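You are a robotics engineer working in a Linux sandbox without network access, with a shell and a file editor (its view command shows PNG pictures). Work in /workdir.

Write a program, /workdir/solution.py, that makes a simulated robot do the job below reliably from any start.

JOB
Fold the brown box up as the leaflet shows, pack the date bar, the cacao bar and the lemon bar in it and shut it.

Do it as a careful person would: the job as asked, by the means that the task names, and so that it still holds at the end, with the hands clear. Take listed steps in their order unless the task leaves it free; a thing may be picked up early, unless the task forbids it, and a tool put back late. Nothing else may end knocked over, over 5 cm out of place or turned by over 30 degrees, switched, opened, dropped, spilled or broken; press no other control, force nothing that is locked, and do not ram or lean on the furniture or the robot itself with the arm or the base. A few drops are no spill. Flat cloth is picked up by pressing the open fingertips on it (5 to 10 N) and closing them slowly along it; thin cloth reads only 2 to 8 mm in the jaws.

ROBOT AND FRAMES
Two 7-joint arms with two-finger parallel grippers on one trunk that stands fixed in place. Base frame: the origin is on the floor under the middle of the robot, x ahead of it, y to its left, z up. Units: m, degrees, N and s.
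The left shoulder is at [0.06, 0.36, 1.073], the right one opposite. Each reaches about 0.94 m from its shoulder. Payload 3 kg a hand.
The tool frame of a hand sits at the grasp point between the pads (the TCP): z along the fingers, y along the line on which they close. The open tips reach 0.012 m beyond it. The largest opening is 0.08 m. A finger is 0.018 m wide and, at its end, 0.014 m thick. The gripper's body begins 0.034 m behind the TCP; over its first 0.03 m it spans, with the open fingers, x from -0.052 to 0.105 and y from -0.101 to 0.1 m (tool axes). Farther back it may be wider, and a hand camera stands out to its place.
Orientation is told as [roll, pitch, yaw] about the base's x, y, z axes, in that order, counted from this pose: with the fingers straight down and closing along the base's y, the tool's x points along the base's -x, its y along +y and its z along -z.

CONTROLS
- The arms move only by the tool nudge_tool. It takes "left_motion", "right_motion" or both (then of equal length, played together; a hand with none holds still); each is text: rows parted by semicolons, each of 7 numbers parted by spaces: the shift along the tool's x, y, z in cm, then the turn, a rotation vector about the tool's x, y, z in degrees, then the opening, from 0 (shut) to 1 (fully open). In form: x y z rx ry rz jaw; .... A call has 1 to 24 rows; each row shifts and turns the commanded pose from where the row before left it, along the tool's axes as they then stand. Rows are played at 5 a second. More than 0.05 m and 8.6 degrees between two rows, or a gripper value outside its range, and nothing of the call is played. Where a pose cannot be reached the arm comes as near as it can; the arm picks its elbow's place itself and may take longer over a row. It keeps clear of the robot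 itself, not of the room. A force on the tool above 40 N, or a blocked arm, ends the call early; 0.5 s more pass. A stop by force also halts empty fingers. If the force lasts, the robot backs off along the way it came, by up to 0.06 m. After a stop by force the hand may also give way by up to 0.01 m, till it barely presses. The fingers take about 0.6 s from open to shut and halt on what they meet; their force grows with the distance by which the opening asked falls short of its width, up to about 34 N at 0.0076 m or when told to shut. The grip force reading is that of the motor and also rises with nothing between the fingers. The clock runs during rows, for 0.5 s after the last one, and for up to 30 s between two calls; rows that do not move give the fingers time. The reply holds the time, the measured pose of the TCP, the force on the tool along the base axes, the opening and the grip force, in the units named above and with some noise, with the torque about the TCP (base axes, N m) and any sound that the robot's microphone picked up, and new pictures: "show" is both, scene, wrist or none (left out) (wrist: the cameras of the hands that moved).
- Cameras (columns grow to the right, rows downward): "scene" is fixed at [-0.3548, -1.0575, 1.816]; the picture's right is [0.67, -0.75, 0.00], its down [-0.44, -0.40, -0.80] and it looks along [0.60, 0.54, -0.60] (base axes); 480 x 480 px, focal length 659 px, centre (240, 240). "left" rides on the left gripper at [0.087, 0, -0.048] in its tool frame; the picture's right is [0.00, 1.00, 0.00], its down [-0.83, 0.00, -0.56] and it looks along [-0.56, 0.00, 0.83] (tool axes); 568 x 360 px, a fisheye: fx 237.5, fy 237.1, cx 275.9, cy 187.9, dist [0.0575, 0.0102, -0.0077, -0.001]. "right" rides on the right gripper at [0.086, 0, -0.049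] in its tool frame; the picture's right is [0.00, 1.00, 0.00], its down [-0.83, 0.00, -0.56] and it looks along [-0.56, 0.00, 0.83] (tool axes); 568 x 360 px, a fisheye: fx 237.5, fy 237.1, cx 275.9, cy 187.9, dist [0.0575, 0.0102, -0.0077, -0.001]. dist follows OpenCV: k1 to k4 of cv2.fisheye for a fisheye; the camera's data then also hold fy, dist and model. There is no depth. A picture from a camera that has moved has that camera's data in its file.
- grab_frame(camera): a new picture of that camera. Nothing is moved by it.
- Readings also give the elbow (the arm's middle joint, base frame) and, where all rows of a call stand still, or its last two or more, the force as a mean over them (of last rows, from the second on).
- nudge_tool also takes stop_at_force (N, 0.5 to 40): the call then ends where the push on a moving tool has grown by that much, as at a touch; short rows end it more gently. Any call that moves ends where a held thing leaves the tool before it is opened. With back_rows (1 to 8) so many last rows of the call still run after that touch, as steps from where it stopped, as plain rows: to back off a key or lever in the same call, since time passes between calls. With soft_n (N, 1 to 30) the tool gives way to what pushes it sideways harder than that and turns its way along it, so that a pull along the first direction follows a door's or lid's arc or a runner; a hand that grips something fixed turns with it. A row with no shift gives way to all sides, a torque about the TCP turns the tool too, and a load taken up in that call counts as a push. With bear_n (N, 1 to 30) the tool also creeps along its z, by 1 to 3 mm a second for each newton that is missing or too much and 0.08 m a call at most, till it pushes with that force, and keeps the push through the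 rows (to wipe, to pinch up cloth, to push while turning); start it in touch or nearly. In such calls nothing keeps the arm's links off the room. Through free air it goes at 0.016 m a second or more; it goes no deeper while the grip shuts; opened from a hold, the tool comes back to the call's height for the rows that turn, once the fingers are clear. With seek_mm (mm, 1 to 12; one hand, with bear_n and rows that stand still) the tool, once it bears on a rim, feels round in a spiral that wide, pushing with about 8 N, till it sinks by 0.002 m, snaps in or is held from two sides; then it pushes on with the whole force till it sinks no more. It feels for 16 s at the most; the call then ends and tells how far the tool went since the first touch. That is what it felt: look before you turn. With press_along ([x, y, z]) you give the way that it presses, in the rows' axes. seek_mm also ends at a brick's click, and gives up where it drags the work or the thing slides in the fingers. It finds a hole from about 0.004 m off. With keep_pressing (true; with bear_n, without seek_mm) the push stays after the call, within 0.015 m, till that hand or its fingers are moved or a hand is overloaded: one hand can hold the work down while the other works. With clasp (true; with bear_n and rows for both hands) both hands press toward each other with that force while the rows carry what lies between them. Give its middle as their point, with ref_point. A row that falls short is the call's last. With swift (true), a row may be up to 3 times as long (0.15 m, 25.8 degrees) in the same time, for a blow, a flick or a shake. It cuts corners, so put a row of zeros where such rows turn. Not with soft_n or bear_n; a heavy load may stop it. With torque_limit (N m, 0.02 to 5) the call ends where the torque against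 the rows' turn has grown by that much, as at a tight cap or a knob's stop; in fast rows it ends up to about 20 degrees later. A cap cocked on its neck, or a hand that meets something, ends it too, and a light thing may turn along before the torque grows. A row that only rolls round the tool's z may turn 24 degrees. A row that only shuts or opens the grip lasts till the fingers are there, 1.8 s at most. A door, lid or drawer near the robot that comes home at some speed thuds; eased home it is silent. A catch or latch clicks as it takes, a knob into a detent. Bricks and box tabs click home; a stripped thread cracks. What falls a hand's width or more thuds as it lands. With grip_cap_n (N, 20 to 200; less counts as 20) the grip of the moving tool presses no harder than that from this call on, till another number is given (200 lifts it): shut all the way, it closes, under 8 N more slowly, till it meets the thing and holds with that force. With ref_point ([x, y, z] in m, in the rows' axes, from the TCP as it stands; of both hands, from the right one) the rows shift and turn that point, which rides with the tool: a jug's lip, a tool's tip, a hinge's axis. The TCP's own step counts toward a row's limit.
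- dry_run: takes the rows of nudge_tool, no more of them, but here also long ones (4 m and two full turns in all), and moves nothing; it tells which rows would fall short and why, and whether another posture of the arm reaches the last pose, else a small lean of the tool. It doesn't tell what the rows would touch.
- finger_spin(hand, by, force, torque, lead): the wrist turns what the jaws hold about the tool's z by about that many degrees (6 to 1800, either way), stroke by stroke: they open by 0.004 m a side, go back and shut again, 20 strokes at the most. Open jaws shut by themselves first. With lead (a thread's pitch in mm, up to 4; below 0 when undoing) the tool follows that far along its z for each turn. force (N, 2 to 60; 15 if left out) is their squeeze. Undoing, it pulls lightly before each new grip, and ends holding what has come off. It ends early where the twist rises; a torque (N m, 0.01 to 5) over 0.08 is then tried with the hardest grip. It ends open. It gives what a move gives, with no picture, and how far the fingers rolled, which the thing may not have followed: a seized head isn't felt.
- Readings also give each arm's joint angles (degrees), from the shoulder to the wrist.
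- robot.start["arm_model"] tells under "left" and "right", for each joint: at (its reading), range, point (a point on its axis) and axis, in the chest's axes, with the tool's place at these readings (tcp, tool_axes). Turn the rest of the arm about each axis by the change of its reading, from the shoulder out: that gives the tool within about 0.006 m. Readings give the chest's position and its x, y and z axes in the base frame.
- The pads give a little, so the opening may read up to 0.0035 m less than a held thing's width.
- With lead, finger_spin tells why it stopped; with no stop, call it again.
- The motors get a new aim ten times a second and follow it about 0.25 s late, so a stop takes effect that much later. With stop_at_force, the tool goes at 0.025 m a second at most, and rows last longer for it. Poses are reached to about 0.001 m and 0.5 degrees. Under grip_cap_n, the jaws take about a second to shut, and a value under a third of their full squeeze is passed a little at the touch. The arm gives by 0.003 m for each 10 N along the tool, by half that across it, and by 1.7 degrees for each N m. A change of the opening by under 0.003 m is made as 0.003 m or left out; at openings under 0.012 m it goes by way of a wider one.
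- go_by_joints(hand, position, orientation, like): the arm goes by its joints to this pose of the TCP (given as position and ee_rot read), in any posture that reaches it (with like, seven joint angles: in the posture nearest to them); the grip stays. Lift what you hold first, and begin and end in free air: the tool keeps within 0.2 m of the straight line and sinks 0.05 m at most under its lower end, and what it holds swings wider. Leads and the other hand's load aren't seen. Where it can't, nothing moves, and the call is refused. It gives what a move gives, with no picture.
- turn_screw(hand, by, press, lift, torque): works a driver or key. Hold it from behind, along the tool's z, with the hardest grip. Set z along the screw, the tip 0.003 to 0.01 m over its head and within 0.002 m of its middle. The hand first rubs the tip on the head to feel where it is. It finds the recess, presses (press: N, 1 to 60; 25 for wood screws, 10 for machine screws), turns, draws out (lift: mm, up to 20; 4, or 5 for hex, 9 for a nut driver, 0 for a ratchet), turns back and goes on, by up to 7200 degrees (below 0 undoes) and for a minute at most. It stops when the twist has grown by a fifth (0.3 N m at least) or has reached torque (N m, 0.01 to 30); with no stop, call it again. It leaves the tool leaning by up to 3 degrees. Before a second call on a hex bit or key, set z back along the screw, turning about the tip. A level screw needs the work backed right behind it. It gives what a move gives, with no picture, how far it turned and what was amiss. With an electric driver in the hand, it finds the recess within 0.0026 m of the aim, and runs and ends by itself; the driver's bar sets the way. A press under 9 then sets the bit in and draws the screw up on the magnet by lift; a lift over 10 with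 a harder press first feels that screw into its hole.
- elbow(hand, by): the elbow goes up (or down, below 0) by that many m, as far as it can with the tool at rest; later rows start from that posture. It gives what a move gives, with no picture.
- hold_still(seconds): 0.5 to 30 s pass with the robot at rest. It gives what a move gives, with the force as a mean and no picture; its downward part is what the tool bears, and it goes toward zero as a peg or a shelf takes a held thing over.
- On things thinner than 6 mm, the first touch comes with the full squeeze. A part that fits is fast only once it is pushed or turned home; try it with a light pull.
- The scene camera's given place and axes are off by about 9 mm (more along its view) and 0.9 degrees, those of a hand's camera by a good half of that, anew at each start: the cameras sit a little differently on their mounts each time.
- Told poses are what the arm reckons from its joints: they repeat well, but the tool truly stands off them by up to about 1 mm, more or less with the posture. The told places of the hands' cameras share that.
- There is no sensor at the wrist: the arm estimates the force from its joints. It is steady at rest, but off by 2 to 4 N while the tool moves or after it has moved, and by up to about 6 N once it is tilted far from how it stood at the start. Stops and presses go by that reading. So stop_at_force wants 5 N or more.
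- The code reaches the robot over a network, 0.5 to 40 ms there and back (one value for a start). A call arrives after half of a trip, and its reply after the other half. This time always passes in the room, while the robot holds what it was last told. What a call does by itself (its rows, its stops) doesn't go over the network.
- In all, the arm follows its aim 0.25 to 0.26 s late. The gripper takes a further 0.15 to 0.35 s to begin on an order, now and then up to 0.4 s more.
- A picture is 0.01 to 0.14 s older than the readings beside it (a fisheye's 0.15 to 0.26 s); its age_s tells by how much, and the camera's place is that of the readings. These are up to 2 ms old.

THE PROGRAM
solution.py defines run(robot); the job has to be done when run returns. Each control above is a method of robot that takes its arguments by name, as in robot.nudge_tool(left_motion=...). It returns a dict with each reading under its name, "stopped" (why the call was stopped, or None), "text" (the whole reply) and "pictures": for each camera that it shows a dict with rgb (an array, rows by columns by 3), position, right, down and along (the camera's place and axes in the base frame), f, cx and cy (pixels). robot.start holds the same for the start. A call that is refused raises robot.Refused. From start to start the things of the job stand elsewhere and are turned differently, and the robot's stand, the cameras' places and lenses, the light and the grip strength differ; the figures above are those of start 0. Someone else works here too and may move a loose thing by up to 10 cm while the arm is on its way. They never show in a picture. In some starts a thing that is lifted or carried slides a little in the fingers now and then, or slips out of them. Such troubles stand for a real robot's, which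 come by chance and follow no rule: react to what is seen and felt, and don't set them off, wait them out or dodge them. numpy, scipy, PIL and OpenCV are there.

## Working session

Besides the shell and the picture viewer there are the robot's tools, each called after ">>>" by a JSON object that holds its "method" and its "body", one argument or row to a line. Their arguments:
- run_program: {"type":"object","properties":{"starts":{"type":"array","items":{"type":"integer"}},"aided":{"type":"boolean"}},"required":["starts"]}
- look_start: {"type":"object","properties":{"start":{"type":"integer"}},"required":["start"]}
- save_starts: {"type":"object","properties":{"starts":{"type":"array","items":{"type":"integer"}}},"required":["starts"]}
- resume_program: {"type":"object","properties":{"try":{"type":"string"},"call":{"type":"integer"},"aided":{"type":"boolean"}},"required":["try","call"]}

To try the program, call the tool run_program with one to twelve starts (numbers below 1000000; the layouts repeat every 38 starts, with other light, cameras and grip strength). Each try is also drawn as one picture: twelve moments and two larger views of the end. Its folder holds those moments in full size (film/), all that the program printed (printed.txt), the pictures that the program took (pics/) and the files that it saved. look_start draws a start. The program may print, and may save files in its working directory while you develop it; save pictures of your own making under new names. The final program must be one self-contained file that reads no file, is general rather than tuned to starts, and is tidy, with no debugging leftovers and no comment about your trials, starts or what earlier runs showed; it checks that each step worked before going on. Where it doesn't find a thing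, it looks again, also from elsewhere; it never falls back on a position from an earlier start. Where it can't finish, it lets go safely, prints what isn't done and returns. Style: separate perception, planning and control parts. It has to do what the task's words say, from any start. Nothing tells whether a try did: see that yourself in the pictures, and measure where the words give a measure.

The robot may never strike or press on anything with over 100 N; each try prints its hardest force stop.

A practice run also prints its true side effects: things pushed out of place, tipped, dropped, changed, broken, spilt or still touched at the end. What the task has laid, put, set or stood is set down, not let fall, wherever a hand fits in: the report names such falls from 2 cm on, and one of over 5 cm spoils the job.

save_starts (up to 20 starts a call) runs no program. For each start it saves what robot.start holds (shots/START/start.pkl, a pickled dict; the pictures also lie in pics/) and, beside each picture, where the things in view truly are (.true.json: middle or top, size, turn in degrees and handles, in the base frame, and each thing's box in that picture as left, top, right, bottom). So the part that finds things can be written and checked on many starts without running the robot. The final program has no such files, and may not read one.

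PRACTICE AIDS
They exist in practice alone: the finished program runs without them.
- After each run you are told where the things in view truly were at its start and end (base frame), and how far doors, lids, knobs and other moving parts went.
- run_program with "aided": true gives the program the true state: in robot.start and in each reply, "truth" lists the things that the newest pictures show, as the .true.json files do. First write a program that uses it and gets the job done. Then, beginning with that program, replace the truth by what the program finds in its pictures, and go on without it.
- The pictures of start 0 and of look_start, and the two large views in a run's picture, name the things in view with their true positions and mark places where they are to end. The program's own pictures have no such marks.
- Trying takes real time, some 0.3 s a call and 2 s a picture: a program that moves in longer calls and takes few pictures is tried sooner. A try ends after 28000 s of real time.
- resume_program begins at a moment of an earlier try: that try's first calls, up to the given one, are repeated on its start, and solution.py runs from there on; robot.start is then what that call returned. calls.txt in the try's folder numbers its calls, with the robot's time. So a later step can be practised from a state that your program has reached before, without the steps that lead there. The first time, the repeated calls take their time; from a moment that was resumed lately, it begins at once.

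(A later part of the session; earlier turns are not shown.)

```bash
cd /workdir; cat dev/src/a_base.py dev/src/c_plan.py
```

```text
"""Fold a roll-end mailer box, pack three bars in it and shut it."""
import re

import cv2
import numpy as np
from scipy.optimize import least_squares
from scipy.spatial.transform import Rotation

# Lengths are in mm and angles in degrees throughout; heights count from the table top.
# Box frame: origin under the middle of the base, +y toward the lid, +x toward the right side.
HANDS = ("left", "right")
TABLE_Z = 740.0
DOWN = np.diag([-1.0, 1.0, -1.0])
CARD = 3.0
SIDE_X, SIDE_L = 81.5, 43.5
EAR_Y = 68.3
WALL_Y, WALL_L, TOP_L, INNER_L = 71.5, 43.5, 6.5, 40.5
BACK_L, LID_L = 43.1, 132.8
WING_X, WING_L = 77.0, 36.0
FLAP_Y, FLAP_L = 247.4, 35.6
SIDES = {1: "right", -1: "left"}
BAR_W, BAR_L, BAR_H, WRAPPER_L = 34.0, 95.0, 19.0, 55.0
BAR_NAMES = ("date", "cacao", "lemon")


class Trouble(Exception):
    """A step that cannot be carried out."""


class Halt(Trouble):
    """A motion that had to be broken off."""


def unit(angle):
    return np.array([np.cos(np.radians(angle)), np.sin(np.radians(angle))])


def wrap(angle, centre=0.0, period=360.0):
    return (angle - centre + period / 2) % period - period / 2 + centre


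def turn(vector):
    return Rotation.from_rotvec(vector, degrees=True).as_matrix()


def other(hand):
    return "left" if hand == "right" else "right"


class Place:
    """A pose on the table."""

    def __init__(self, x, y, yaw):
        self.xy = np.array([x, y], float)
        self.yaw = float(yaw)
        self.axes = turn([0, 0, yaw])

    def world(self, points):
        points = np.asarray(points, float)
        n = points.shape[-1]
        return points @ self.axes[:n, :n].T + np.append(self.xy, 0)[:n]

    def local(self, points):
        points = np.asarray(points, float)
        n = points.shape[-1]
        return (points - np.append(self.xy, 0)[:n]) @ self.axes[:n, :n]

    def __repr__(self):
        return "(%.1f, %.1f, %.1f deg)" % (*self.xy, self.yaw)


ROOM = Place(0, 0, 0)


# ------------------------------------------------------------------ planning
# A waypoint is [x, y, z of the TCP, yaw, lean about x, lean about y, opening].
YAW_MIDDLE = {"left": -85.0, "right": 65.0}
LEFT_SHOULDER = np.array([60.0, 360.0, 333.0])
TIP = (0, 0, 12)
CAMERA = (87, 0, -48)
INNER_CORNER = (-8.5, 0, 11.5)
OUTER_CORNER = (7.5, 0, 12)
PRESS = 9.0
ALOFT = 195.0
ROLL_X = -18.0
BAR_OPEN, BAR_SHUT = 50.0, 29.5
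BAR_LIFTS = (24.0, 52.5)
PORCH = (0, -170)


def attitude(way):
    return turn([way[4], way[5], 0]) @ turn([0, 0, way[3]]) @ DOWN


def waypoint(hand, place, at, facing, lean=0.0, toward=None, jaw=0.0, part=TIP):
    """Put `part` of the tool at `at`, the camera side facing one way and the wrist leaning another."""
    yaw = wrap(place.yaw + facing - 180, YAW_MIDDLE[hand])
    tilt = lean * unit(place.yaw + (facing if toward is None else toward) + 90)
    way = np.array([0, 0, 0, yaw, *tilt, jaw], float)
    way[:3] = place.world(at) - attitude(way) @ part
    return way


def raised(way, by):
    return way + [0, 0, by, 0, 0, 0, 0]


def shifted(way, place, by):
    return way + np.r_[place.axes @ by, np.zeros(4)]


def with_jaw(way, jaw):
    return np.append(way[:6], jaw)


def subdivide(start, path, step, spin):
    """Waypoints through the path that lie no more than a step and a spin apart."""
    ways = []
    for goal in path:
        change = goal - start
        n = int(np.ceil(max(np.linalg.norm(change[:3]) / step, 1.05 * np.linalg.norm(change[3:6]) / spin, 1e-3)))
        ways += [with_jaw(start + change * (i + 1) / n, goal[6]) for i in range(n)]
        start = goal
    return ways


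def overlook(hand, at, facing, lean=22.0, height=290.0):
    """The hand's camera above a point; the more the wrist leans away from it, the more steeply it looks down."""
    return waypoint(hand, ROOM, (min(at[0], 630), at[1], height), facing, lean, facing + 180, 56, CAMERA)


def vantages(shift):
    """Three poses from which the left hand sees the table beside the box."""
    return [overlook("left", np.add(at, shift), facing, lean, 330)
            for at, facing, lean in (((570, 0), 195, 0), ((590, 150), 170, 0), ((630, 80), 180, -14))]


def nearest_bar(scene, up_to=np.inf):
    """How far to the right the unpacked bars reach that lie nearer than `up_to`."""
    corners = [bar_block(bar) for name, bar in scene.bars.items() if name not in scene.packed]
    return min([points[:, 1].min() for points in corners if points[:, 0].min() < up_to], default=0.0)


def lane(scene):
    """The y at which the box can be worked on clear of the bars."""
    return min(-200.0, nearest_bar(scene) - 150, nearest_bar(scene, scene.edge + 160) - 200)


def near_side(box):
    """The side of the flat box that faces the robot, and the spot along it at which to lift it."""
    side = 1 if box.axes[0, 0] < 0 else -1
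    return side, side * np.interp(wrap(box.yaw, 0, 180), [-30, 0, 20], [10, -35, -48])


def station(scene, name):
    """Where the box has to lie for a step, so that the panel in question overhangs the table's edge."""
    edge, y = scene.edge, lane(scene)
    square = 180 * round(scene.box.yaw / 180)
    flat = Place(0, 0, np.clip(scene.box.yaw, square - 30, square + 30))
    side, along = near_side(flat)
    return {
        "side": Place(edge - 36 - flat.world((side * 119, along))[0], min(-200, nearest_bar(scene) - (190 if side > 0 else 300)), flat.yaw),
        "front": Place(min(edge + 6, 530), y, 270),
        "roll": Place(edge + 100, max(y + 10, -225), 165),
        "lid": Place(edge + 180, y, 90),
        "pack": Place(min(edge + 78, 603), min(-145, nearest_bar(scene, edge + 220) - 115), 163),
    }[name]


def outcomes_of(crease, *bends):
    """The bends at which a crease may come to rest, the wanted one first."""
    return [{crease: bend} for bend in bends]


def hold_down(hand, box, at, facing, lean, skew=0.0):
    """Shut fingers bearing on flat card."""
    toward = facing + np.degrees(np.arctan2(skew, lean))
    corner = (7.5, -13 * np.sign(skew), 12)
    return waypoint(hand, box, (*at, CARD - PRESS), facing, np.hypot(lean, skew), toward, part=corner)


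def ease_down(hold):
    return [raised(hold, z) for z in np.arange(PRESS + 3, -1, -3)]


def fold_path(hand, box, hinge, outward, length, stop, end_lean, skew=0.0):
    """Get under an overhanging panel, carry it round and crease it flat on its parent."""
    def way(uz, lean):
        at = hinge + uz[0] * unit(outward)
        toward = outward + np.degrees(np.arctan2(skew, lean))
        return waypoint(hand, box, (*at, uz[1]), outward, np.hypot(lean, skew), toward, part=(-8.5, -13 * np.sign(skew), 11.5))

    def face(angle, radius, push=0.0):
        return radius * unit(angle) + (CARD / 2 - push) * unit(angle - 90) + [0, CARD / 2]

    ramp = 30.0
    below = 12 * unit(270 - ramp)
    enter = [way((length + 9, 15), ramp), way((length + 9, -15), ramp), way((length - 5, -15), ramp)]
    lift = [way(face(a, length) + below, ramp) for a in range(0, 61, 12)]
    over = []
    for a in np.linspace(60, stop, round((stop - 60) / 15) + 1)[1:]:
        share = (a - 60) / (stop - 60)
        radius = np.interp(a, [120, 180], [length - 12, length + 2] if length > 40 else [length - 6, length + 8])
        push = np.interp(a, [60, 135, 165, 180], [1, 4, 3, 4] if length > 40 else [1, 4, 2, -3])
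        over.append(way(face(a, radius, push), ramp + (end_lean - ramp) * share))
    if stop > 90:
        leave = [way(face(a, length - 8), end_lean) for a in (150, 120, 90) if a < stop] + [way((16, length + 15), end_lean)]
    else:
        leave = [way(face(55, length - 8), end_lean), way((length, length / 2), end_lean), way((length + 5, length), end_lean)]
    return enter, lift, over, leave


def astride(hand, box, side, at, lean, jaw, back=0.0, spin=0.0):
    """Jaws across a side wall that leans outward, ready for a spin; `at` is (inward, along the box, up the wall)."""
    facing = wrap(box.yaw + 90 + spin / 2, 235, 180) - box.yaw - spin / 2
    point = turn([0, side * lean, 0]) @ [-side * at[0], at[1], at[2]] + [side * SIDE_X, 0, CARD / 2]
    return waypoint(hand, box, point, facing, np.hypot(lean, back), np.degrees(np.arctan2(back, side * lean)), jaw)


def ear_path(hand, box, side, end):
    """Sweep an ear round with one finger, then pinch it flat on the side wall."""
    def way(inward, along, lean, jaw=44.0, up=22.0):
        return astride(hand, box, side, (inward, end * (EAR_Y - along), up), lean, jaw)

    enter = [way(-68, -38, 6, up=60), way(-68, -38, 6, up=24)]
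    sweep = [way(*p) for p in ((-34, -40, 8), (-15, -32, 11), (-3, -15, 14), (1, 5, 14), (1, 24, 14))]
    pinch = [way(1, 24, 14, 0)] * 4
    leave = [way(1, 24, 14)] * 3 + [way(3, 0, 14), way(3, -22, 14), way(3, -22, 14, up=60)]
    return enter, sweep, pinch, leave


def slide_path(grip, box, route):
    """The waypoints of a hand that takes the box along the route."""
    path, last = [], box
    for goal in route:
        n = int(max(abs(goal.yaw - last.yaw) / 7.5, np.linalg.norm(goal.xy - last.xy) / 15)) + 1
        for share in np.arange(1, n + 1) / n:
            place = Place(*(last.xy + (goal.xy - last.xy) * share), last.yaw + (goal.yaw - last.yaw) * share)
            spin = place.yaw - box.yaw
            path.append(np.r_[place.world(box.local(grip[:3])), grip[3] + spin, turn([0, 0, spin])[:2, :2] @ grip[4:6], grip[6]])
        last = goal
    return path


def side_grip(hand, box, side, end, lean=18.0, jaw=50.0, up=20.0):
    """A hold on a side wall near one end, the wrist leaning out past that end."""
    return astride(hand, box, side, (0, end * 42, up), lean, jaw, end * 12)


def roll_path(box):
    """Push the front wall upright, turn the inner wall over its top and fork it down inside."""
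    jaw = 31.0
    inward = np.sign(attitude(waypoint("left", box, (0, 0, 0), 0))[:, 1] @ box.axes[:, 1])

    def way(uz, lean, across, opening=jaw):
        return waypoint("left", box, (ROLL_X, -WALL_Y - uz[0], uz[1]), 0, lean, -90, opening, (0, inward * across, 12))

    back = jaw / 2 + 13.5
    enter = way((102, 37), 10, back)
    lift = [way(uz, lean, back) for uz, lean in (((84, 38), 12), ((72, 44), 17), ((58, 56), 27), ((44, 66), 32), ((30, 73), 32), ((15, 77), 32), ((1, 78), 32))]
    over = [way(uz, lean, back) for uz, lean in (((-14, 77), 32), ((-26, 73), 32), ((-36, 65), 31), ((-42, 54), 30))]
    over.append(way((0.5, 30), 25, -jaw / 2))
    down = [way((0.5, z), lean, -jaw / 2) for z, lean in ((27, 18), (23, 9), (19, 0), (7, 0))]
    pinch = way((-TOP_L / 2, 8), 0, 0, 0)
    return enter, lift, over, down, pinch


def lid_face(hinge, angle, radius):
    """A point of the lid's outer face, behind and above the foot of the back wall."""
    return np.array([0, CARD / 2 + hinge]) + radius * unit(angle) + CARD / 2 * unit(angle - 90)


def back_path(box, x, start):
    """Get under the end of the lid and bring it upright together with the back wall."""
    def way(uz):
        return waypoint("right", box, (x, WALL_Y + uz[0], uz[1]), 90, 30, part=INNER_CORNER)

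    length, below = BACK_L + LID_L, 14 * unit(240)
    first = lid_face(0, start, length) + below
    enter = [way((length + 24, 60)), way((length + 24, 30)), way((length + 14, first[1])), way(first)]
    lift = [way(lid_face(0, a, length) + below) for a in np.linspace(start, 55, 6)]
    lift += [way(lid_face(0, a, length - 16)) for a in (65, 77, 90)]
    leave = [way(lid_face(0, a, length - 16)) for a in (75, 60)] + [way(lid_face(0, a, length) + below) for a in (45, 30, 20)]
    return enter, lift, leave + [way((length + 20, 60))]


def on_lid(box, at, lean, across):
    """The right hand, open along the box, with a point of its front finger at `at` (behind the back wall, up)."""
    facing, jaw = 0, 57.0
    ahead = -np.sign(attitude(waypoint("right", box, (0, 0, 0), facing))[:, 1] @ box.axes[:, 1])
    return waypoint("right", box, (0, WALL_Y + at[0], at[1]), facing, lean, 90, jaw, (0, ahead * (jaw / 2 + across), 12))


def lid_path(box, start):
    """Raise the back wall by the end of the lid, then bring the lid over till the rear finger backs the wall."""
    length, below = BACK_L + LID_L, 10 * unit(261)
    first = lid_face(0, start, length) + below
    enter = [on_lid(box, first + step, 30, 13) for step in ((22, 25), (22, 0), (8, 0))]
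    lift = [on_lid(box, lid_face(0, a, length) + below, 30, 13) for a in np.linspace(start, 60, 4)]
    lift += [on_lid(box, lid_face(0, a, length - 16), 30, 13) for a in (70, 80, 90)]
    lift += [on_lid(box, lid_face(BACK_L, 180 - gape, radius), 32, 13) for gape, radius in ((75, 104), (60, 88))]
    lower = [on_lid(box, lid_face(BACK_L, 180 - gape, radius), 34, 13) for gape, radius in ((48, 72), (40, 65), (33, 63))]
    return enter, lift, lower + [over_lid(box, a) for a in (27, 22)]


def over_lid(box, gape, push=2.5):
    """One finger on the nearly shut lid, the other behind the back wall."""
    lean, radius = (np.interp(gape, [0, 10, 22, 27], v) for v in ([15, 25, 34, 34], [53, 52, 51.5, 51]))
    return raised(on_lid(box, lid_face(BACK_L, 180 - gape, radius), lean, 0), -push)


def at_flap(box, gape, bend, radius=20.0):
    """The left hand on the flap while that is bent by `bend` on a lid that stands open by `gape`."""
    angle = 180 - gape + bend
    y, z = [WALL_Y, CARD / 2 + BACK_L] + LID_L * unit(180 - gape) + radius * unit(angle) + CARD / 2 * unit(angle - 90)
    return waypoint("left", box, (0, y, z), 270, 22, part=INNER_CORNER)


def on_front(box):
    """The left hand bearing on the top of the front wall."""
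    return waypoint("left", box, (0, -69, 46.5 - PRESS + 3), 270, 34, part=OUTER_CORNER)


def hand_points(jaw):
    """Points on the hand that face the table, in the tool's axes."""
    fingers = [(x, side * (jaw / 2 + y), z) for side in SIDES for x in (-9, 0, 9)
               for y, z in ((0, 12), (7, 12), (14, 12), (20, -4), (26, -22))]
    body = [(side * x, y, z) for side in SIDES for y in range(-100, 101, 10) for x, z in ((18, -34), (31, -85))]
    camera = [(x, side * 17, -44) for side in SIDES for x in range(-55, 116, 10)]
    wrist = [(*55 * unit(angle), z) for angle in range(0, 360, 20) for z in (-100, -160)]
    return np.array(fingers + body + camera + wrist)


def within_reach(way, spare):
    """Whether the left arm can take this pose without stretching or twisting to its ends."""
    along = attitude(way)[:, 2]
    arm = way[:3] - 207 * along - LEFT_SHOULDER
    across = arm - (arm @ along) * along
    twist = way[3] + 180 - np.degrees(np.arctan2(arm[1], arm[0]))
    return np.linalg.norm(arm - 88 * across / np.linalg.norm(across)) < 708 - spare and spare - 5 < twist < 275 - spare


class Relief:
    """How high things stand around one bar, each taken to be wider than it is by a margin."""

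    def __init__(self, scene, name, margin):
        self.chart, self.margin = scene.chart, margin
        self.heights = 200.0 * (self.chart.distance(scene.clutter) < 6 + margin)
        bars = [bar_block(bar) for key, bar in scene.bars.items() if key != name]
        for solid in bars + plates(scene.box, scene.bends):
            self.heights = np.maximum(self.heights, self.chart.paint([solid], margin) * (solid[:, 2].max() + 1))

    def overlap(self, points):
        return np.sum(points[..., 2] < self.chart.read(self.heights, points))

    def admits(self, path):
        """Whether the left hand can go along the path, which keeps one attitude and opening."""
        points = hand_points(path[0][6]) @ attitude(path[0]).T
        return (all(within_reach(way, self.margin) for way in path)
                and not any(self.overlap(way[:3] + points) for way in [path[0], *subdivide(path[0], path[1:], 12, 8)]))


def pick_path(relief, bar, box):
    """A grasp across the bar and a low way from there to the front of the box, or None."""
    for lift in BAR_LIFTS:
        for facing in wrap(bar.yaw + 90, 110, 180) + np.array([0, 180]):
            grasp = waypoint("left", ROOM, (*bar.xy, 5), facing, jaw=BAR_OPEN)
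            porch = waypoint("left", ROOM, (*box.world(PORCH), 5 + lift), facing, jaw=BAR_OPEN)
            path = [grasp, raised(grasp, lift), porch]
            load = bar_points(bar) - grasp[:3]
            if relief.admits(path) and not any(relief.overlap(way[:3] + load) for way in subdivide(path[1], [porch], 12, 8)):
                return [grasp] + [with_jaw(way, BAR_SHUT) for way in path[1:]]
    return None


def bar_points(bar):
    return bar.world([(x, y, 0) for x in np.linspace(-BAR_W, BAR_W, 5) / 2 for y in np.linspace(-BAR_L, BAR_L, 11) / 2])


def pull_path(scene, name, margin):
    """A way to draw a bar by its top to the nearest spot where it can be grasped: (start, end, spot) or None."""
    bar, tight, wide = scene.bars[name], Relief(scene, name, margin), Relief(scene, name, margin + 8)
    presses = [waypoint("left", ROOM, bar.world((0, along, BAR_H - 3)), facing, lean, facing + toward, part=corner)
               for along in (0, -22, 22) for lean in (10, 18, 26, 34)
               for toward, corner in ((0, OUTER_CORNER), (180, (-7.5, 0, 12)), (90, (0, -13, 12)), (270, (0, 13, 12)))
               for facing in range(-30, 270, 15)]
    presses = [press for press in presses if tight.admits([press, raised(press, 60)])]
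    shifts = Chart((-300, -300), (300, 300), 15.0).points.reshape(-1, 3)
    points = bar_points(bar)
    for shift in shifts[np.argsort(np.linalg.norm(shifts, axis=1))[1:]]:
        spot = Place(*bar.xy + shift[:2], bar.yaw)
        if spot.xy[0] < scene.edge + 55 or wide.overlap(points + shift):
            continue
        rubs = max(tight.overlap(points + shift * share) for share in np.linspace(0, 1, 12)) > tight.overlap(points)
        if not rubs and pick_path(wide, spot, scene.box):
            for press in presses:
                if tight.admits([press, shifted(press, ROOM, shift)]):
                    return press, shifted(press, ROOM, shift), spot
    return None


def in_box(box, x, jaw, lift=0.0):
    """The left hand at the height at which it sets a bar on the box's floor."""
    return waypoint("left", box, (x, 2, CARD + 5.5 + lift), 270, jaw=jaw)


def berth(scene, name):
    """Where across the box a bar lies, or None unless it lies lengthwise within it."""
    bar = scene.bars[name]
    x, y = scene.box.local(bar.xy)
    return x if abs(x) < 66 and abs(y) < 24 and abs(wrap(bar.yaw - scene.box.yaw, 0, 180)) < 15 else None
```

```bash
cd /workdir; cat dev/src/b_see.py
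```

```text
# ---------------------------------------------------------------- perception
def blank():
    """Each panel's parent, a point and the direction of its hinge, and its outline when flat."""
    def strip(half, start, stop, end_half=None):
        return [(-half, start), (half, start), (end_half or half, stop), (-(end_half or half), stop)]

    top, inner, lid = WALL_Y + WALL_L, WALL_Y + WALL_L + TOP_L, WALL_Y + BACK_L
    panels = {
        "base": (None, (0, 0), (1, 0), strip(SIDE_X, -WALL_Y, WALL_Y)),
        "front wall": ("base", (0, -WALL_Y), (-1, 0), strip(SIDE_X, -WALL_Y, -top)),
        "wall top": ("front wall", (0, -top), (-1, 0), strip(78.5, -top, -inner)),
        "inner wall": ("wall top", (0, -inner), (-1, 0), strip(78.5, -inner, -inner - INNER_L, 75.5)),
        "back wall": ("base", (0, WALL_Y), (1, 0), strip(SIDE_X, WALL_Y, lid)),
        "lid": ("back wall", (0, lid), (1, 0), strip(WING_X, lid, FLAP_Y)),
        "flap": ("lid", (0, FLAP_Y), (1, 0), strip(73, FLAP_Y, FLAP_Y + FLAP_L, 61)),
    }
    for side, name in SIDES.items():
        def mirrored(outline, end=1):
            return [(side * x, end * y) for x, y in outline]

        rim = SIDE_X + SIDE_L
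        outline = [(SIDE_X, -EAR_Y), (rim, -EAR_Y), (rim, EAR_Y), (SIDE_X, EAR_Y)]
        panels[name + " side"] = (("base", (side * SIDE_X, 0), (0, -side), mirrored(outline)))
        for end, reach in ((-1, 123), (1, 118)):
            outline = [(84.7, EAR_Y), (123, EAR_Y), (123, reach - 20), (113, reach), (84.7, reach)]
            panels[ear_name(side, end)] = (name + " side", (0, end * EAR_Y), (end, 0), mirrored(outline, end))
        outline = [(WING_X, 121), (86, 123.5), (95, 131), (105, 145), (113, 159), (113, 228), (WING_X, 240)]
        panels[name + " wing"] = ("lid", (side * WING_X, 0), (0, -side), mirrored(outline))
    return panels


def ear_name(side, end):
    return "%s %s ear" % (SIDES[side], "back" if end > 0 else "front")


def slab(outline, low, high):
    return np.array([(x, y, z) for z in (low, high) for x, y in outline], float)


PANELS = {name: (parent, np.append(pivot, 0), np.append(axis, 0), slab(outline, -CARD / 2, CARD / 2))
          for name, (parent, pivot, axis, outline) in blank().items()}


def plates(place, bends):
    """The corners of every panel of a box at that place with its creases bent so."""
    frames, corners = {None: (place.axes, np.append(place.xy, CARD / 2))}, []
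    for name, (parent, pivot, axis, shape) in PANELS.items():
        axes, origin = frames[parent]
        if bends.get(name):
            bend = turn(bends[name] * axis)
            axes, origin = axes @ bend, origin + axes @ (pivot - bend @ pivot)
        frames[name] = axes, origin
        corners.append(shape @ axes.T + origin)
    return corners


def block(place, half_width, half_length, low, high):
    return place.world(slab([(x, y) for x in (-half_width, half_width) for y in (-half_length, half_length)], low, high))


def bar_block(place):
    return block(place, BAR_W / 2, BAR_L / 2, 0, BAR_H)


class Chart:
    """A grid of square cells on the table; x runs along its columns and y along its rows."""

    def __init__(self, low, high, cell):
        self.low, self.cell = np.array(low, float), cell
        x, y = np.meshgrid(*(np.arange(a, b + cell / 2, cell) for a, b in zip(low, high)))
        self.points = np.dstack([x, y, 0 * x])

    def paint(self, shapes, grow=0.0):
        """The cells that the hulls of the given sets of points cover."""
        image = np.zeros(self.points.shape[:2], np.uint8)
        for shape in shapes:
            cells = np.clip((shape[:, :2] - self.low) / self.cell, -2000, 2000)
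            cv2.fillConvexPoly(image, cv2.convexHull(np.round(cells * 16).astype(np.int32)), 1, shift=4)
        return self.distance(image) <= grow if grow else image > 0

    def distance(self, marked):
        return cv2.distanceTransform((marked == 0).astype(np.uint8), cv2.DIST_L2, 5) * self.cell

    def read(self, image, points):
        cells = np.round((points[..., :2] - self.low) / self.cell).astype(int)
        return image[np.clip(cells[..., 1], 0, image.shape[0] - 1), np.clip(cells[..., 0], 0, image.shape[1] - 1)]


class View:
    """One picture of a hand's fisheye camera."""

    def __init__(self, picture, mount):
        self.focal = np.array([picture["f"], picture["fy"]])
        self.centre = np.array([picture["cx"], picture["cy"]])
        self.angles = np.linspace(0, 1.45, 300)
        self.radii = self.angles * np.polyval([*picture["dist"][::-1], 1], self.angles ** 2)
        self.told_position = np.array(picture["position"]) * 1000 - [0, 0, TABLE_Z]
        self.told_axes = np.array([picture[key] for key in ("right", "down", "along")])
        self.remount(mount)
        self.rgb = picture["rgb"].astype(np.float32)
        logs = np.log(cv2.GaussianBlur(self.rgb, (0, 0), 0.9) + 2)
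        self.white = logs.min(axis=2)
        self.tint = logs[..., :2] - logs[..., 1:]
        spots = (np.dstack(np.meshgrid(*map(np.arange, self.white.shape[::-1]))) - self.centre) / self.focal
        # The rim of the lens and the part with the hand's own fingers tell nothing.
        self.valid = ((np.linalg.norm(spots, axis=2) < 1.15) & (spots[..., 1] < 0.23)).astype(np.float32)
        self.evidence = {}

    def remount(self, error):
        """Allow for a camera that sits shifted and turned on its mount."""
        self.position = self.told_position + error[:3] @ self.told_axes
        self.axes = turn(error[3:]) @ self.told_axes

    def classify(self, card_tint):
        """Score every pixel from -1 to 1 for each kind of surface, by its tint against that of the card."""
        red, yellow = np.moveaxis(self.tint - card_tint, 2, 0)
        hue = red - 0.3 * yellow
        bright = self.rgb.max(axis=2) > 248
        glare = bright & (self.rgb.min(axis=2) > 170)
        margins = {
            "card": [(0.045 - hue) / 0.02, (hue + 0.042) / 0.02, (yellow + 0.1) / 0.05, (0.5 - yellow) / 0.05],
            "table": [np.maximum(glare, np.min([(-0.035 - hue) / 0.02, (hue + 0.15) / 0.02, (0.1 - yellow) / 0.05], axis=0))],
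            "date": [(red - 0.5 * yellow - 0.14) / 0.12],
            "cacao": [(-red - yellow - 0.52) / 0.15, 1 - 2 * glare],
            "lemon": [(yellow - 0.12) / 0.15, (-0.025 - hue) / 0.04, np.maximum(bright, (red + 0.1) / 0.05)],
        }
        self.evidence = {kind: (np.clip(np.min(m, axis=0), -1, 1) * self.valid).astype(np.float32) for kind, m in margins.items()}

    def pixels(self, points):
        seen = (points - self.position) @ self.axes.T
        off = np.linalg.norm(seen[..., :2], axis=-1, keepdims=True) + 1e-9
        radius = np.interp(np.arctan2(off, seen[..., 2:]), self.angles, self.radii, right=9)
        return self.centre + self.focal * radius * seen[..., :2] / off

    def rays(self, pixels):
        """Lines of sight in the camera's own axes."""
        spots = (pixels - self.centre) / self.focal
        off = np.linalg.norm(spots, axis=-1, keepdims=True) + 1e-9
        angle = np.interp(off, self.radii, self.angles)
        return np.concatenate([np.sin(angle) * spots / off, np.cos(angle)], axis=-1)

    def cast(self, points):
        """Where the lines of sight through the points meet the table's plane."""
        sight = points - self.position
        return self.position - sight * self.position[2] / np.minimum(sight[..., 2:], -1e-3)

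    def sample(self, image, points):
        return remap(image, self.pixels(points))


def remap(image, pixels):
    return cv2.remap(image, pixels.astype(np.float32), None, cv2.INTER_LINEAR)


def best_match(layers, chart, templates, centre, spread):
    """Slide sets of templates over charted layers; gives the best score near the centre, its place and its set's key."""
    best = (-np.inf, None, None)
    near = np.abs(chart.points[..., :2] - centre).max(axis=2) <= spread
    for key, kernels in templates:
        scores = sum(cv2.filter2D(layer, -1, kernel.astype(np.float32), borderType=cv2.BORDER_CONSTANT) for layer, kernel in zip(layers, kernels))
        cell = np.unravel_index(np.where(near, scores, -np.inf).argmax(), scores.shape)
        if scores[cell] > best[0]:
            best = (scores[cell], chart.points[cell][:2], key)
    return best


def rough_box(view, guess, bends, yaws, spread):
    """The place within `spread` of the guess where the box's outline covers the card best."""
    cell, size = 5.0, 360.0
    chart = Chart(guess.xy - size - spread, guess.xy + size + spread, cell)
    frame = Chart(guess.xy - size, guess.xy + size, cell)

    def template(yaw):
        inside = frame.paint(map(view.cast, plates(Place(*guess.xy, yaw), bends)))
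        return yaw, [2.0 * inside - (frame.distance(inside) < 20)]

    _, xy, yaw = best_match([view.sample(view.evidence["card"], chart.points)], chart, map(template, yaws), guess.xy, spread)
    return Place(*xy, yaw)


def best_shape(view, place, shapes):
    """The set of bends that covers the card best; the first one where the picture hardly tells."""
    chart = Chart(place.xy - 380, place.xy + 380, 2.0)
    card = view.sample(view.evidence["card"], chart.points)
    areas = [card[chart.paint(map(view.cast, plates(place, bends)))].sum() * chart.cell ** 2 for bends in shapes]
    areas[0] += 150
    debug("areas", np.round(np.array(areas) - areas[0])) #dbg
    return shapes[np.argmax(areas)]


def trace(view, solids, reach):
    """Follow the outline of the solids and find the card's border within `reach` pixels of it.

    Gives the numbers of the corners between which each find lies, the lines of sight to the finds,
    and how many points of the outline were in view.
    """
    flat = view.cast(np.vstack(solids))
    firsts = np.cumsum([0] + [len(solid) for solid in solids])
    hulls = [a + cv2.convexHull(flat[a:b, :2].astype(np.float32), returnPoints=False)[:, 0] for a, b in zip(firsts, firsts[1:])]
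    ends, spots, normals, borders = [], [], [], []
    for hull in hulls:
        lines = []
        for a, b in zip(hull, np.roll(hull, -1)):
            length = np.linalg.norm(flat[b] - flat[a]) + 1e-9
            normal = np.cross(flat[b] - flat[a], [0, 0, 1]) / length
            lines.append([*normal[:2], -normal @ flat[a]])
            for offset in np.arange(3, min(length, 400) - 3, 4):
                ends.append((a, b))
                spots.append(flat[a] + (flat[b] - flat[a]) * offset / length)
                normals.append(normal)
        borders.append(np.array(lines))
    ends, spots, normals = map(np.array, (ends, spots, normals))
    beyond = spots[:, None] + normals[:, None] * np.array([[0.3], [4.0], [8.0]])
    bare = np.all([(beyond[..., :2] @ lines[:, :2].T + lines[:, 2]).max(axis=2).min(axis=1) > 0 for lines in borders], axis=0)
    ends, spots, normals = ends[bare], spots[bare], normals[bare]

    at = view.pixels(spots)
    along = view.pixels(spots + np.cross([0, 0, 1], normals)) - at
    outward = along[:, ::-1] * [1, -1] / (np.linalg.norm(along, axis=1, keepdims=True) + 1e-9)
    outward *= np.sign(np.sum(outward * (view.pixels(spots + normals) - at), axis=1, keepdims=True))
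    steps = np.arange(-reach - 4, reach + 4.25, 0.5)
    tracks = at[:, None] + steps[:, None] * outward[:, None]
    seen = remap(view.valid, tracks).min(axis=1) > 0.99
    drop = cv2.filter2D(remap(view.evidence["card"], tracks), -1, np.sign(np.arange(7.0, -8, -1))[None] / 14)[:, 8:-8]
    rough = steps[8:-8][(drop - 0.015 * np.abs(steps[8:-8])).argmax(axis=1)]
    slope = np.linalg.norm(cv2.filter2D(remap(view.rgb, tracks), -1, np.array([[-1.0, -1, 0, 1, 1]])), axis=2)
    weights = (slope * (np.abs(steps - rough[:, None]) < 2.3)) ** 4 + 1e-9
    found = at + outward * (weights @ steps / weights.sum(axis=1))[:, None]
    good = seen & (drop.max(axis=1) > 0.45)
    return ends[good], view.rays(found[good]), seen.sum()


def fit_box(views, place, bends, mounts=()):
    """Fit the box's place and bends to its outline in the views.

    `mounts` lists groups of views of one camera each, whose mount is then fitted too. Gives the place,
    the bends, the mounts and, for each view, the share of the outline that lies on the card's border.
    """
    names = [name for name in PANELS if name != "base"]
    prior = np.r_[place.xy, place.yaw, [bends.get(name, 0.0) for name in names], np.zeros(6 * len(mounts))]
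    play = np.r_[100, 100, 30, [6.0 if bends.get(name) else 0.7 for name in names], [4, 4, 7, 0.5, 0.5, 0.5] * len(mounts)]

    def unpack(values):
        errors = values[3 + len(names):].reshape(-1, 6)
        for group, error in zip(mounts, errors):
            for view in group:
                view.remount(error)
        return Place(*values[:3]), dict(zip(names, values[3:])), errors

    def misses(values, traces):
        corners = np.vstack(plates(*unpack(values)[:2]))
        for view, (ends, rays, _) in zip(views, traces):
            normals = np.cross(corners[ends[:, 0]] - view.position, corners[ends[:, 1]] - view.position)
            yield view.focal[0] * np.sum(normals * (rays @ view.axes), axis=1) / np.linalg.norm(normals, axis=1)

    values = prior
    for reach in (16, 9, 5, 3, 2) if mounts else (12, 7, 3, 2):
        solids = plates(*unpack(values)[:2])
        traces = [trace(view, solids, reach) for view in views]
        for _ in range(2):
            miss = np.concatenate([*misses(values, traces)])
            slopes = np.array([np.concatenate([*misses(values + 1e-3 * row, traces)]) - miss for row in np.diag(play)]).T / 1e-3
            change = np.zeros(len(values))
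            for _ in range(8):
                weights = 0.5 / (1 + ((miss + slopes @ change) / (reach / 4)) ** 2)
                normal = slopes.T @ (weights[:, None] * slopes) + np.eye(len(values))
                change = -np.linalg.solve(normal, slopes.T @ (weights * miss) + (values - prior) / play)
            values = values + change * play
    shares = [np.sum(np.abs(miss) < 1.2) / max(count, 100) for miss, (_, _, count) in zip(misses(values, traces), traces)]
    return (*unpack(values), shares)


def typical_tint(view, points, saturated=False):
    """The median tint at those points; with `saturated`, of the more deeply coloured kind among them."""
    tints = view.sample(view.tint, points)[view.sample(view.valid, points) > 0.99]
    if saturated and len(tints):
        depth = tints.sum(axis=1)
        tints = tints[depth >= np.mean(np.percentile(depth, [15, 85]))]
    return np.median(tints, axis=0) if len(tints) else np.zeros(2)


def table_edge(views):
    """How far ahead the table begins, or None."""
    chart = Chart((380, -450), (680, 450), 1.0)
    votes = 0
    for view in views:
        table, card = (view.sample(view.evidence[kind], chart.points) for kind in ("table", "card"))
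        kinds = (table > 0) - 1.0 * (np.maximum(table, card) < -0.3)
        rise = cv2.filter2D(kinds, -1, np.sign(np.arange(-15.0, 16))[None] / 30)
        votes = votes + np.sum(rise.clip(0) ** 3, axis=0)
    debug("edge votes", votes.max().round()) #dbg
    return chart.points[0, votes.argmax(), 0] if votes.max() > 40 else None


def match_bar(view, name, guess, cell, yaws):
    """The score and the place near the guess of a bar, which has a white label in a wrapper of its colour."""
    chart, frame = (Chart(guess.xy - size, guess.xy + size, cell) for size in (130, 90))

    def template(yaw):
        bar = Place(*guess.xy, guess.yaw + yaw)
        body, wrapper, label = (frame.paint([view.cast(corners)]) for corners in (
            bar_block(bar), block(bar, BAR_W / 2, WRAPPER_L / 2, 0, BAR_H), block(bar, 12, 23, BAR_H, BAR_H)))
        around = (frame.distance(body) < 7) & ~body
        rim, rest, label, around = (part / part.sum() for part in (wrapper & ~label, body & ~label, label, around))
        return bar.yaw, [rim - (label + around) / 2, 0.7 * (label - rim), 0.3 * (around - rest)]

    layers = [view.sample(image, chart.points) for image in (view.evidence[name].clip(0), view.white, view.evidence["table"].clip(0))]
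    score, xy, yaw = best_match(layers, chart, map(template, yaws), guess.xy, 36)
    return score, Place(*xy, yaw)


def bar_candidates(view, name, edge):
    """The score and the place of each thing in the view that looks like the bar with that wrapper."""
    def colour_at(points, kind=name):
        return view.sample(view.evidence[kind].clip(0), points + [0, 0, BAR_H])

    chart = Chart((edge, -350), (1020, 400), 2.5)
    colour = cv2.GaussianBlur(colour_at(chart.points), (0, 0), 7)
    for _ in range(4):
        seed = chart.points[np.unravel_index(colour.argmax(), colour.shape)]
        if colour.max() < 0.025:
            break
        colour[np.linalg.norm(chart.points - seed, axis=2) < 55] = 0
        _, place = match_bar(view, name, Place(*seed[:2], 0), 2.5, range(0, 180, 10))
        score, place = match_bar(view, name, place, 1.0, np.arange(-9, 9.1, 1.5))
        wrapper = place.world(Chart((-19, -22), (19, 22), 1.0).points)
        shares = {kind: colour_at(wrapper, kind).mean() for kind in BAR_NAMES}
        whole = view.sample(view.valid, bar_block(place)[None]).min() > 0.99
        if whole and score > 0.5: debug(name[0], round(float(score), 2), round(float(shares[name]), 2), place) #dbg
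        if whole and score > 0.7 and shares[name] > 0.06 and max(shares, key=shares.get) == name:
            yield score, place


def bare_table(view, chart):
    """The cells where the view shows plain table top."""
    grey = cv2.GaussianBlur(view.white, (0, 0), 0.8)
    sharp = np.hypot(*np.gradient(grey)) > 0.035
    plain = (view.evidence["table"] > 0) & (cv2.dilate(sharp.astype(np.uint8), np.ones((3, 3))) == 0)
    return view.sample(plain.astype(np.float32), chart.points) > 0.5


class Scene:
    """What the cameras have told of the table so far."""

    def __init__(self):
        self.mounts = {hand: np.zeros(6) for hand in HANDS}
        self.tints = {}
        self.box = None
        self.bends = {}
        self.fitted = {}
        self.edge = None
        self.bars = {}
        self.packed = []
        self.chart = Chart((400, -450), (1100, 450), 3.0)
        self.clutter = None

    def view(self, hand, picture):
        view = View(picture, self.mounts[hand])
        if hand in self.tints:
            view.classify(self.tints[hand])
        return view

    def find_blank(self, view):
        """Find the flat box in a view of the right hand, taking it for the deepest colour on the table ahead."""
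        ahead = view.position[:2] + (230, 0)
        self.tints["right"] = typical_tint(view, Chart(ahead - (120, 200), ahead + (130, 200), 5).points, saturated=True)
        view.classify(self.tints["right"])
        self.box = Place(*ahead, 0)
        return self.find_box(view, near=False, least=0.5)

    def calibrate(self, views):
        """Fit both cameras' colours and mounts to views of the flat box, and find the table's edge."""
        card = self.box.world(Chart((-60, -130), (60, 220), 5).points)
        for hand, group in views.items():
            self.tints[hand] = np.median([typical_tint(view, card) for view in group], axis=0)
            for view in group:
                view.classify(self.tints[hand])
        groups = [views[hand] for hand in HANDS]
        box, _, mounts, shares = fit_box(sum(groups, []), self.box, {}, groups)
        self.edge = table_edge(views["right"])
        debug("CAL", np.round(shares, 2), np.round(mounts, 1).tolist(), box, self.edge) #dbg
        if min(shares) < 0.6 or self.edge is None:
            return False
        self.box, self.mounts = box, dict(zip(HANDS, mounts))
        return True

    def find_box(self, view, outcomes=({},), near=True, least=0.72):
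        """Find the box, and which of the outcomes (changes to its bends) has come about."""
        shapes = [{**self.bends, **outcome} for outcome in outcomes]
        searches = [(np.arange(-30, 31, 5), 130)] * near + [(np.arange(-180, 180, 6), 260)]
        for turns, spread in searches:
            for shape in shapes:
                place = rough_box(view, self.box, shape, self.box.yaw + turns, spread)
                place = rough_box(view, place, shape, place.yaw + np.arange(-4, 5, 2), 25)
                place = fit_box([view], place, shape)[0]
                bends = best_shape(view, place, shapes)
                place, fitted, _, (share,) = fit_box([view], place, bends)
                debug("share %.2f" % share) #dbg
                if share > least:
                    self.box, self.bends, self.fitted = place, bends, fitted
                    return True
        return False

    def shows(self, outcome):
        return all(self.bends.get(name) == bend and self.fitted[name] > bend - 9 for name, bend in outcome.items())

    def find_bar(self, views, name):
        candidates = [found for view in views for found in bar_candidates(view, name, self.edge)]
        if candidates:
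            self.bars[name] = max(candidates, key=lambda found: found[0])[1]
        return bool(candidates)

    def chart_clutter(self, views):
        """Mark all that none of the views shows to be bare table, a bar or the box."""
        chart = self.chart
        free = chart.points[..., 0] < self.edge + 12
        for view in views:
            known = [bar_block(bar) for bar in self.bars.values()] + plates(self.box, self.bends)
            free |= bare_table(view, chart) | chart.paint(map(view.cast, known), 10)
        marked = cv2.morphologyEx((~free).astype(np.uint8), cv2.MORPH_OPEN, np.ones((2, 2)))
        _, labels, stats, _ = cv2.connectedComponentsWithStats(marked)
        marked[stats[labels, cv2.CC_STAT_AREA] < 25] = 0
        self.clutter = chart.distance(chart.distance(marked) > 36) > 36
```

```bash
cd /workdir; cat dev/src/d_ctrl.py; sed -n 1,250p dev/src/e_job.py
```

```text
# ------------------------------------------------------------------- control
class Arms:
    """Plays waypoints and keeps track of the commanded poses."""

    def __init__(self, robot):
        self.robot = robot
        self.reply = robot.start
        self.postures = {hand: robot.start[hand + "_joint angles"] for hand in HANDS}
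        self.aim = {hand: self.measured(hand) for hand in HANDS}
        self.strayed = set()
        self.clicks = 0

    def measured(self, hand):
        axes = Rotation.from_euler("xyz", self.reply[hand + "_ee_rot"], degrees=True).as_matrix()
        swing = np.cross([0, 0, 1], axes[:, 2])
        swing *= np.degrees(np.arccos(min(1.0, axes[2, 2]))) / max(np.linalg.norm(swing), 1e-9)
        twist = turn(-swing) @ axes
        yaw = wrap(np.degrees(np.arctan2(twist[1, 0], twist[0, 0])), YAW_MIDDLE[hand])
        position = np.array(self.reply[hand + "_position"]) * 1000 - [0, 0, TABLE_Z]
        return np.array([*position, yaw, *swing[:2], min(80.0, self.opening(hand))])

    def opening(self, hand):
        return self.reply[hand + "_opening"] * 1000

    def holds(self, hand, thinnest, thickest):
        return thinnest < self.opening(hand) < thickest and self.reply[hand + "_grip_force"] > 1.5

    def settle(self, hand):
        """Count on from where the hand truly is."""
        self.aim[hand] = with_jaw(self.measured(hand), self.aim[hand][6])

    def play(self, paths, step=40.0, spin=8.0, carrying=False, **options):
        """Move each hand through its waypoints, all starting together."""
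        rows = {hand: subdivide(self.aim[hand], path, step, spin) for hand, path in paths.items()}
        count = max(map(len, rows.values()))
        rows = {hand: ways + ways[-1:] * (count - len(ways)) for hand, ways in rows.items()}
        for first in range(0, count, 24):
            text = self.nudge({hand: ways[first:first + 24] for hand, ways in rows.items()}, options)
            if self.reply["stopped"]:
                if carrying or "held thing" not in text:
                    raise Halt(self.reply["stopped"])
                # Card that gives in the jaws is reported as lost, so the rest is still played.
                done = min(first + int(re.search(r"stopped in row (\d+)", text)[1]), count - 1)
                self.play({hand: ways[done:] for hand, ways in rows.items()}, step, spin, **options)
                return
        if self.strayed & set(paths):
            raise Halt("a pose is out of reach")

    def nudge(self, rows, options):
        motions = {hand + "_motion": ";".join(map(self.row, [self.aim[hand]] + ways, ways)) for hand, ways in rows.items()}
        try:
            self.reply = self.robot.nudge_tool(**motions, **options)
        except self.robot.Refused as refusal:
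            raise Halt(str(refusal)) from refusal
        debug_reply(self) #dbg
        text = self.reply["text"]
        self.clicks += text.count("click")
        for hand, ways in rows.items():
            self.aim[hand] = ways[-1]
            if self.reply["stopped"]:
                self.settle(hand)
            miss = self.measured(hand) - self.aim[hand]
            self.strayed.discard(hand)
            if hand + " hand out of reach" in text and max(np.linalg.norm(miss[:3]), 2 * np.linalg.norm(miss[3:6])) > 8:
                self.strayed.add(hand)
        return text

    @staticmethod
    def row(start, goal):
        axes = attitude(start)
        spin = Rotation.from_matrix(axes.T @ attitude(goal)).as_rotvec(degrees=True)
        return " ".join("%.4f" % v for v in (*(axes.T @ (goal - start)[:3] / 10), *spin, goal[6] / 80))

    def lower(self, hand, goal, slack):
        """Come down gently; a touch within `slack` of the goal counts as there."""
        try:
            self.play({hand: [goal]}, 10, stop_at_force=8)
        except Halt:
            if hand in self.strayed or self.aim[hand][2] > goal[2] + slack:
                raise

    def retreat(self, hand):
        """Open what is held and draw back along the fingers, whatever they meet."""
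        start = self.aim[hand]
        if self.holds(hand, 1.2, 80):
            start = with_jaw(start, min(80, self.opening(hand) + 12))
        back = shifted(start, ROOM, -np.clip(110 - start[2], 0, 70) * attitude(start)[:, 2])
        for path in ([start] * 5, [back], [raised(back, max(0, 250 - back[2]))]):
            try:
                self.play({hand: path}, 20)
            except Halt:
                continue

    def unwind(self, hand, goal):
        """Go by the joints to a pose in free air, in a posture like the first one."""
        orientation = Rotation.from_matrix(attitude(goal) @ DOWN).as_euler("xyz", degrees=True)
        position = (goal[:3] + [0, 0, TABLE_Z]) / 1000
        try:
            self.reply = self.robot.go_by_joints(hand=hand, position=position.tolist(), orientation=orientation.tolist(), like=list(self.postures[hand]))
        except self.robot.Refused as refusal:
            raise Trouble("the %s arm is stuck" % hand) from refusal
        self.strayed.discard(hand)
        self.settle(hand)


class Job:
    """The steps of the leaflet, each of them checked by a look and repeated where it hasn't worked."""

    def __init__(self, robot):
        self.robot = robot
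        self.arms = Arms(robot)
        self.scene = Scene()

    def steps(self):
        return [
            ("finding the box and the bars", self.survey),
            ("folding up the first side", self.first_side),
            ("folding up the second side", self.second_side),
            ("turning in the ears", self.ears),
            ("raising the front wall", self.front_wall),
            ("rolling the front wall over the ears", self.roll),
            ("folding the lid's flap and wings", self.flap_and_wings),
            ("raising the back wall", self.back_wall),
            ("packing the bars", self.pack),
            ("shutting the lid", self.shut),
        ]

    # Getting about

    def travel(self, hand, goal, height=90.0):
        """Go up, across and down to the goal, clear of the box."""
        arms, scene = self.arms, self.scene
        if scene.box is not None:
            height = max(height, np.vstack(plates(scene.box, scene.bends))[:, 2].max() + 35)
        start = arms.aim[hand]
        up = [raised(start, height - start[2])] if start[2] < height - 5 else []
        arms.play({hand: up + [raised(goal, max(0, height - goal[2]))]})
        arms.settle(hand)
        arms.play({hand: [goal] * 2}, 25)

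    def aside(self, hand):
        way = self.arms.aim[hand]
        return np.r_[500, lane(self.scene) + (380 if hand == "left" else -340), ALOFT, way[3], 0, 0, way[6]]

    def step_aside(self, hand):
        if np.linalg.norm((self.aside(hand) - self.arms.aim[hand])[:3]) > 10:
            self.safely(self.travel, hand, self.aside(hand), ALOFT)

    def safely(self, action, *arguments):
        """Carry out an action; if it is broken off, get both hands free."""
        try:
            action(*arguments)
        except Halt:
            debug_halt() #dbg
            self.let_go()

    def let_go(self):
        arms = self.arms
        for hand in HANDS:
            strayed = hand in arms.strayed
            arms.retreat(hand)
            if strayed or hand in arms.strayed:
                arms.unwind(hand, np.r_[self.aside(hand)[:2], 260, 0, 0, 0, 0])
            arms.settle(hand)

    # Looking

    def view(self, hand, pose):
        self.safely(self.travel, hand, pose, ALOFT)
        return self.scene.view(hand, self.robot.grab_frame(camera=hand)["pictures"][hand])

    def look(self, outcomes=({},), along=70.0):
        """Look down on the box with the right hand; gives the view."""
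        scene = self.scene
        self.step_aside("left")
        guess, elsewhere = scene.box, [Place(600, y, 180) for y in (-30, -230, 120)]
        for _ in range(6):
            view = self.view("right", overlook("right", guess.world((0, along)), wrap(guess.yaw, 225, 180)))
            if scene.find_box(view, outcomes):
                debug_look(self) #dbg
                if np.linalg.norm(scene.box.xy - guess.xy) < 40 and abs(wrap(scene.box.yaw - guess.yaw)) < 15:
                    return view
                guess = scene.box
            elif elsewhere:
                guess = elsewhere.pop(0)
        raise Trouble("the box cannot be found")

    def survey(self):
        scene = self.scene
        view = scene.view("right", self.robot.start["pictures"]["right"])
        elsewhere = [(450, -150), (450, -330), (450, 30)]
        while not scene.find_blank(view):
            if not elsewhere:
                raise Trouble("the box cannot be found")
            self.step_aside("left")
            view = self.view("right", overlook("right", elsewhere.pop(0), 180, 0, 340))
        for _ in range(3):
            self.step_aside("left")
            centre = scene.box.world((0, 60))
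            views = {"right": [self.view("right", overlook("right", centre + (0, y), facing)) for y, facing in ((90, 125), (0, 180), (-90, 260))]}
            self.step_aside("right")
            near = (590, max(centre[1] + 170, -40))
            views["left"] = [self.view("left", overlook("left", near, facing, 8, 320)) for facing in (205, 150)]
            if scene.calibrate(views):
                self.find_bars(BAR_NAMES)
                return
            self.look()
        raise Trouble("the cameras don't agree on where the box is")

    def find_bars(self, names):
        """Find the named bars, and chart what else stands on the table."""
        self.step_aside("right")
        views = []
        for shift in ((0, 0), (0, 130), (-30, -80)):
            views += [self.view("left", pose) for pose in vantages(shift)]
            names = [name for name in names if not self.scene.find_bar(views[-3:], name)]
            if not names:
                self.scene.chart_clutter(views)
                debug_bars(self) #dbg
                return
        raise Trouble("the %s bar cannot be found" % names[0])

    # Moving the box

    def bring(self, name, slack=8.0):
        """Move the box to a station, unless it lies within `slack` of it."""
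        scene = self.scene
        goal = station(scene, name)
        debug("GOAL", name, goal) #dbg
        standing = [side for side, wall in SIDES.items() if scene.bends.get(wall + " side", 0) > 50]
        for limit in slack + np.arange(0, 10, 2) + 4 * (not standing):
            box = scene.box
            goal = Place(*goal.xy, wrap(goal.yaw, box.yaw))
            if np.linalg.norm(goal.xy - box.xy) < limit and abs(goal.yaw - box.yaw) < min(limit - 3, 12):
                return
            self.step_aside("left")
            self.safely(*((self.carry, goal, standing[0]) if standing else (self.drag, goal)))
            self.look()
        raise Trouble("the box cannot be moved")

    def drag(self, goal):
        """Draw the flat box along under two fingertips, first away from the bars."""
        arms, box = self.arms, self.scene.box
        # The fingers slip on the card, so they go a little farther than it has to.
        slip = (goal.xy - box.xy) / 5
        press = waypoint("right", ROOM, (*box.world((0, 30)) - slip / 2, CARD - 6), 180, jaw=80)
        self.travel("right", raised(press, 18))
        arms.play({"right": [press]}, 4); report(self, "pressed")
        end = Place(*goal.xy + slip, goal.yaw)
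        path = slide_path(press, box, [Place(box.xy[0], min(box.xy[1], end.xy[1]), box.yaw), end])
        self.scene.box = goal
        arms.play({"right": path}, 8); report(self, "dragged")
        arms.play({"right": [raised(path[-1], 15)]})

    def carry(self, goal, side):
        """Take the box by a side wall and slide it, turning it where it has most room."""
        arms, box = self.arms, self.scene.box
        spin = goal.yaw - box.yaw
        grip = astride("right", box, side, (0, 10, 36 if self.scene.packed else 20), 0, 56, spin=spin)
        self.travel("right", raised(grip, 45))
        self.grip_wall("right", [grip] * 2 + [with_jaw(grip, 0)] * 4)
        path = slide_path(with_jaw(grip, 0), box, [Place(*np.minimum(box.xy, goal.xy), box.yaw + spin / 2), goal])
        self.scene.box = goal
        arms.play({"right": path}, carrying=True); report(self, "carried")
        free = with_jaw(path[-1], 50)
        arms.play({"right": [free] * 4 + [raised(free, 45)]}, 25)

    def grip_wall(self, hand, path):
        self.arms.play({hand: path}, 20); report(self, "gripped")
        if not self.arms.holds(hand, 1.2, 8):
            raise Halt("the wall is not in the jaws")

    def hold_wall(self, hand, side, end):
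        """Hold the box by a side wall near one end."""
        box = self.scene.box
        grip = side_grip(hand, box, side, end)
        self.travel(hand, side_grip(hand, box, side, end, up=65))
        self.grip_wall(hand, [grip] * 2 + [with_jaw(grip, 0)] * 4)

    def release_wall(self, hand, side, end, lean=18.0, jaw=50.0):
        above = side_grip(hand, self.scene.box, side, end, lean, jaw, 70)
        self.arms.play({hand: [with_jaw(self.arms.aim[hand], jaw)] * 3 + [above]}, 25)

    # Folding

    def achieve(self, name, outcomes, action, *arguments):
        """Repeat an action at a station till the first of the outcomes is seen."""
        for _ in range(3):
            self.bring(name)
            self.safely(action, *arguments)
            self.look(outcomes)
            if self.scene.shows(outcomes[0]):
                return
        raise Trouble("the card does not stay folded")

    def fold(self, worker, path, hold):
        """One hand holds the box down while the other takes a panel round."""
        arms, holder = self.arms, other(worker)
        enter, lift, over, leave = path
        goals = {worker: raised(enter[0], 10), holder: raised(hold, PRESS + 12)}
        for hand in ("right", "left"):
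            self.travel(hand, goals[hand])
        arms.play({worker: enter, holder: ease_down(hold)}, 7); report(self, "entered")
        arms.play({worker: lift}, 10); report(self, "lifted")
        arms.play({worker: over}, 12); report(self, "over", worker)
        arms.play({worker: leave}, 25)
        arms.play({holder: [raised(hold, PRESS + 12)]})

    def first_side(self):
        side = near_side(self.scene.box)[0]

        def action():
            box, outward = self.scene.box, 90 - 90 * side
            path = fold_path("left", box, (side * SIDE_X, near_side(box)[1]), outward, SIDE_L, 139, 28)
            self.fold("left", path, hold_down("right", box, (-40 * side, 55 * side), outward + 115, 15))

        self.achieve("side", outcomes_of(SIDES[side] + " side", 68, 30, 0), action)

    def second_side(self):
        side = -1 if "right side" in self.scene.bends else 1

        def action():
            box, worker = self.scene.box, SIDES[side]
            path = fold_path(worker, box, (side * SIDE_X, -46), 90 - 90 * side, SIDE_L, 139, 26)
            self.fold(worker, path, hold_down(other(worker), box, (-40 * side, 35), 90 + 90 * side, 6))

        self.achieve("front", outcomes_of(SIDES[side] + " side", 68, 30, 0), action)

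    def ears(self):
        def action(side, end):
            arms, worker, holder = self.arms, SIDES[side], SIDES[-side]
            enter, sweep, pinch, leave = ear_path(worker, self.scene.box, side, end)
            if worker == "right":
                self.travel(worker, enter[0])
            self.hold_wall(holder, -side, -end)
            if worker == "left":
                self.travel(worker, enter[0])
            arms.play({worker: enter[1:]}, 20)
            arms.play({worker: sweep}, 10); report(self, "swept", "left")
            arms.play({worker: pinch}); report(self, "pinched", "left")
            arms.play({worker: leave}, 15)
            self.release_wall(holder, -side, -end)

        for side, end in ((1, -1), (-1, 1), (1, 1), (-1, -1)):
            self.achieve("front", outcomes_of(ear_name(side, end), 92, 40, 0), action, side, end)

    def front_wall(self):
        def action():
            arms = self.arms
            enter, lift, over, leave = fold_path("left", self.scene.box, (-10, -WALL_Y), -90, WALL_L + TOP_L + INNER_L, 86, 30, -20)
            self.hold_wall("right", 1, 1)
            self.travel("left", raised(enter[0], 10))
            arms.play({"left": enter, "right": [raised(arms.aim["right"], -2)]}, 7); report(self, "entered", "left")
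            arms.play({"left": lift}, 10); report(self, "lifted", "left")
            arms.play({"left": over}, 12); report(self, "over", "left")
```

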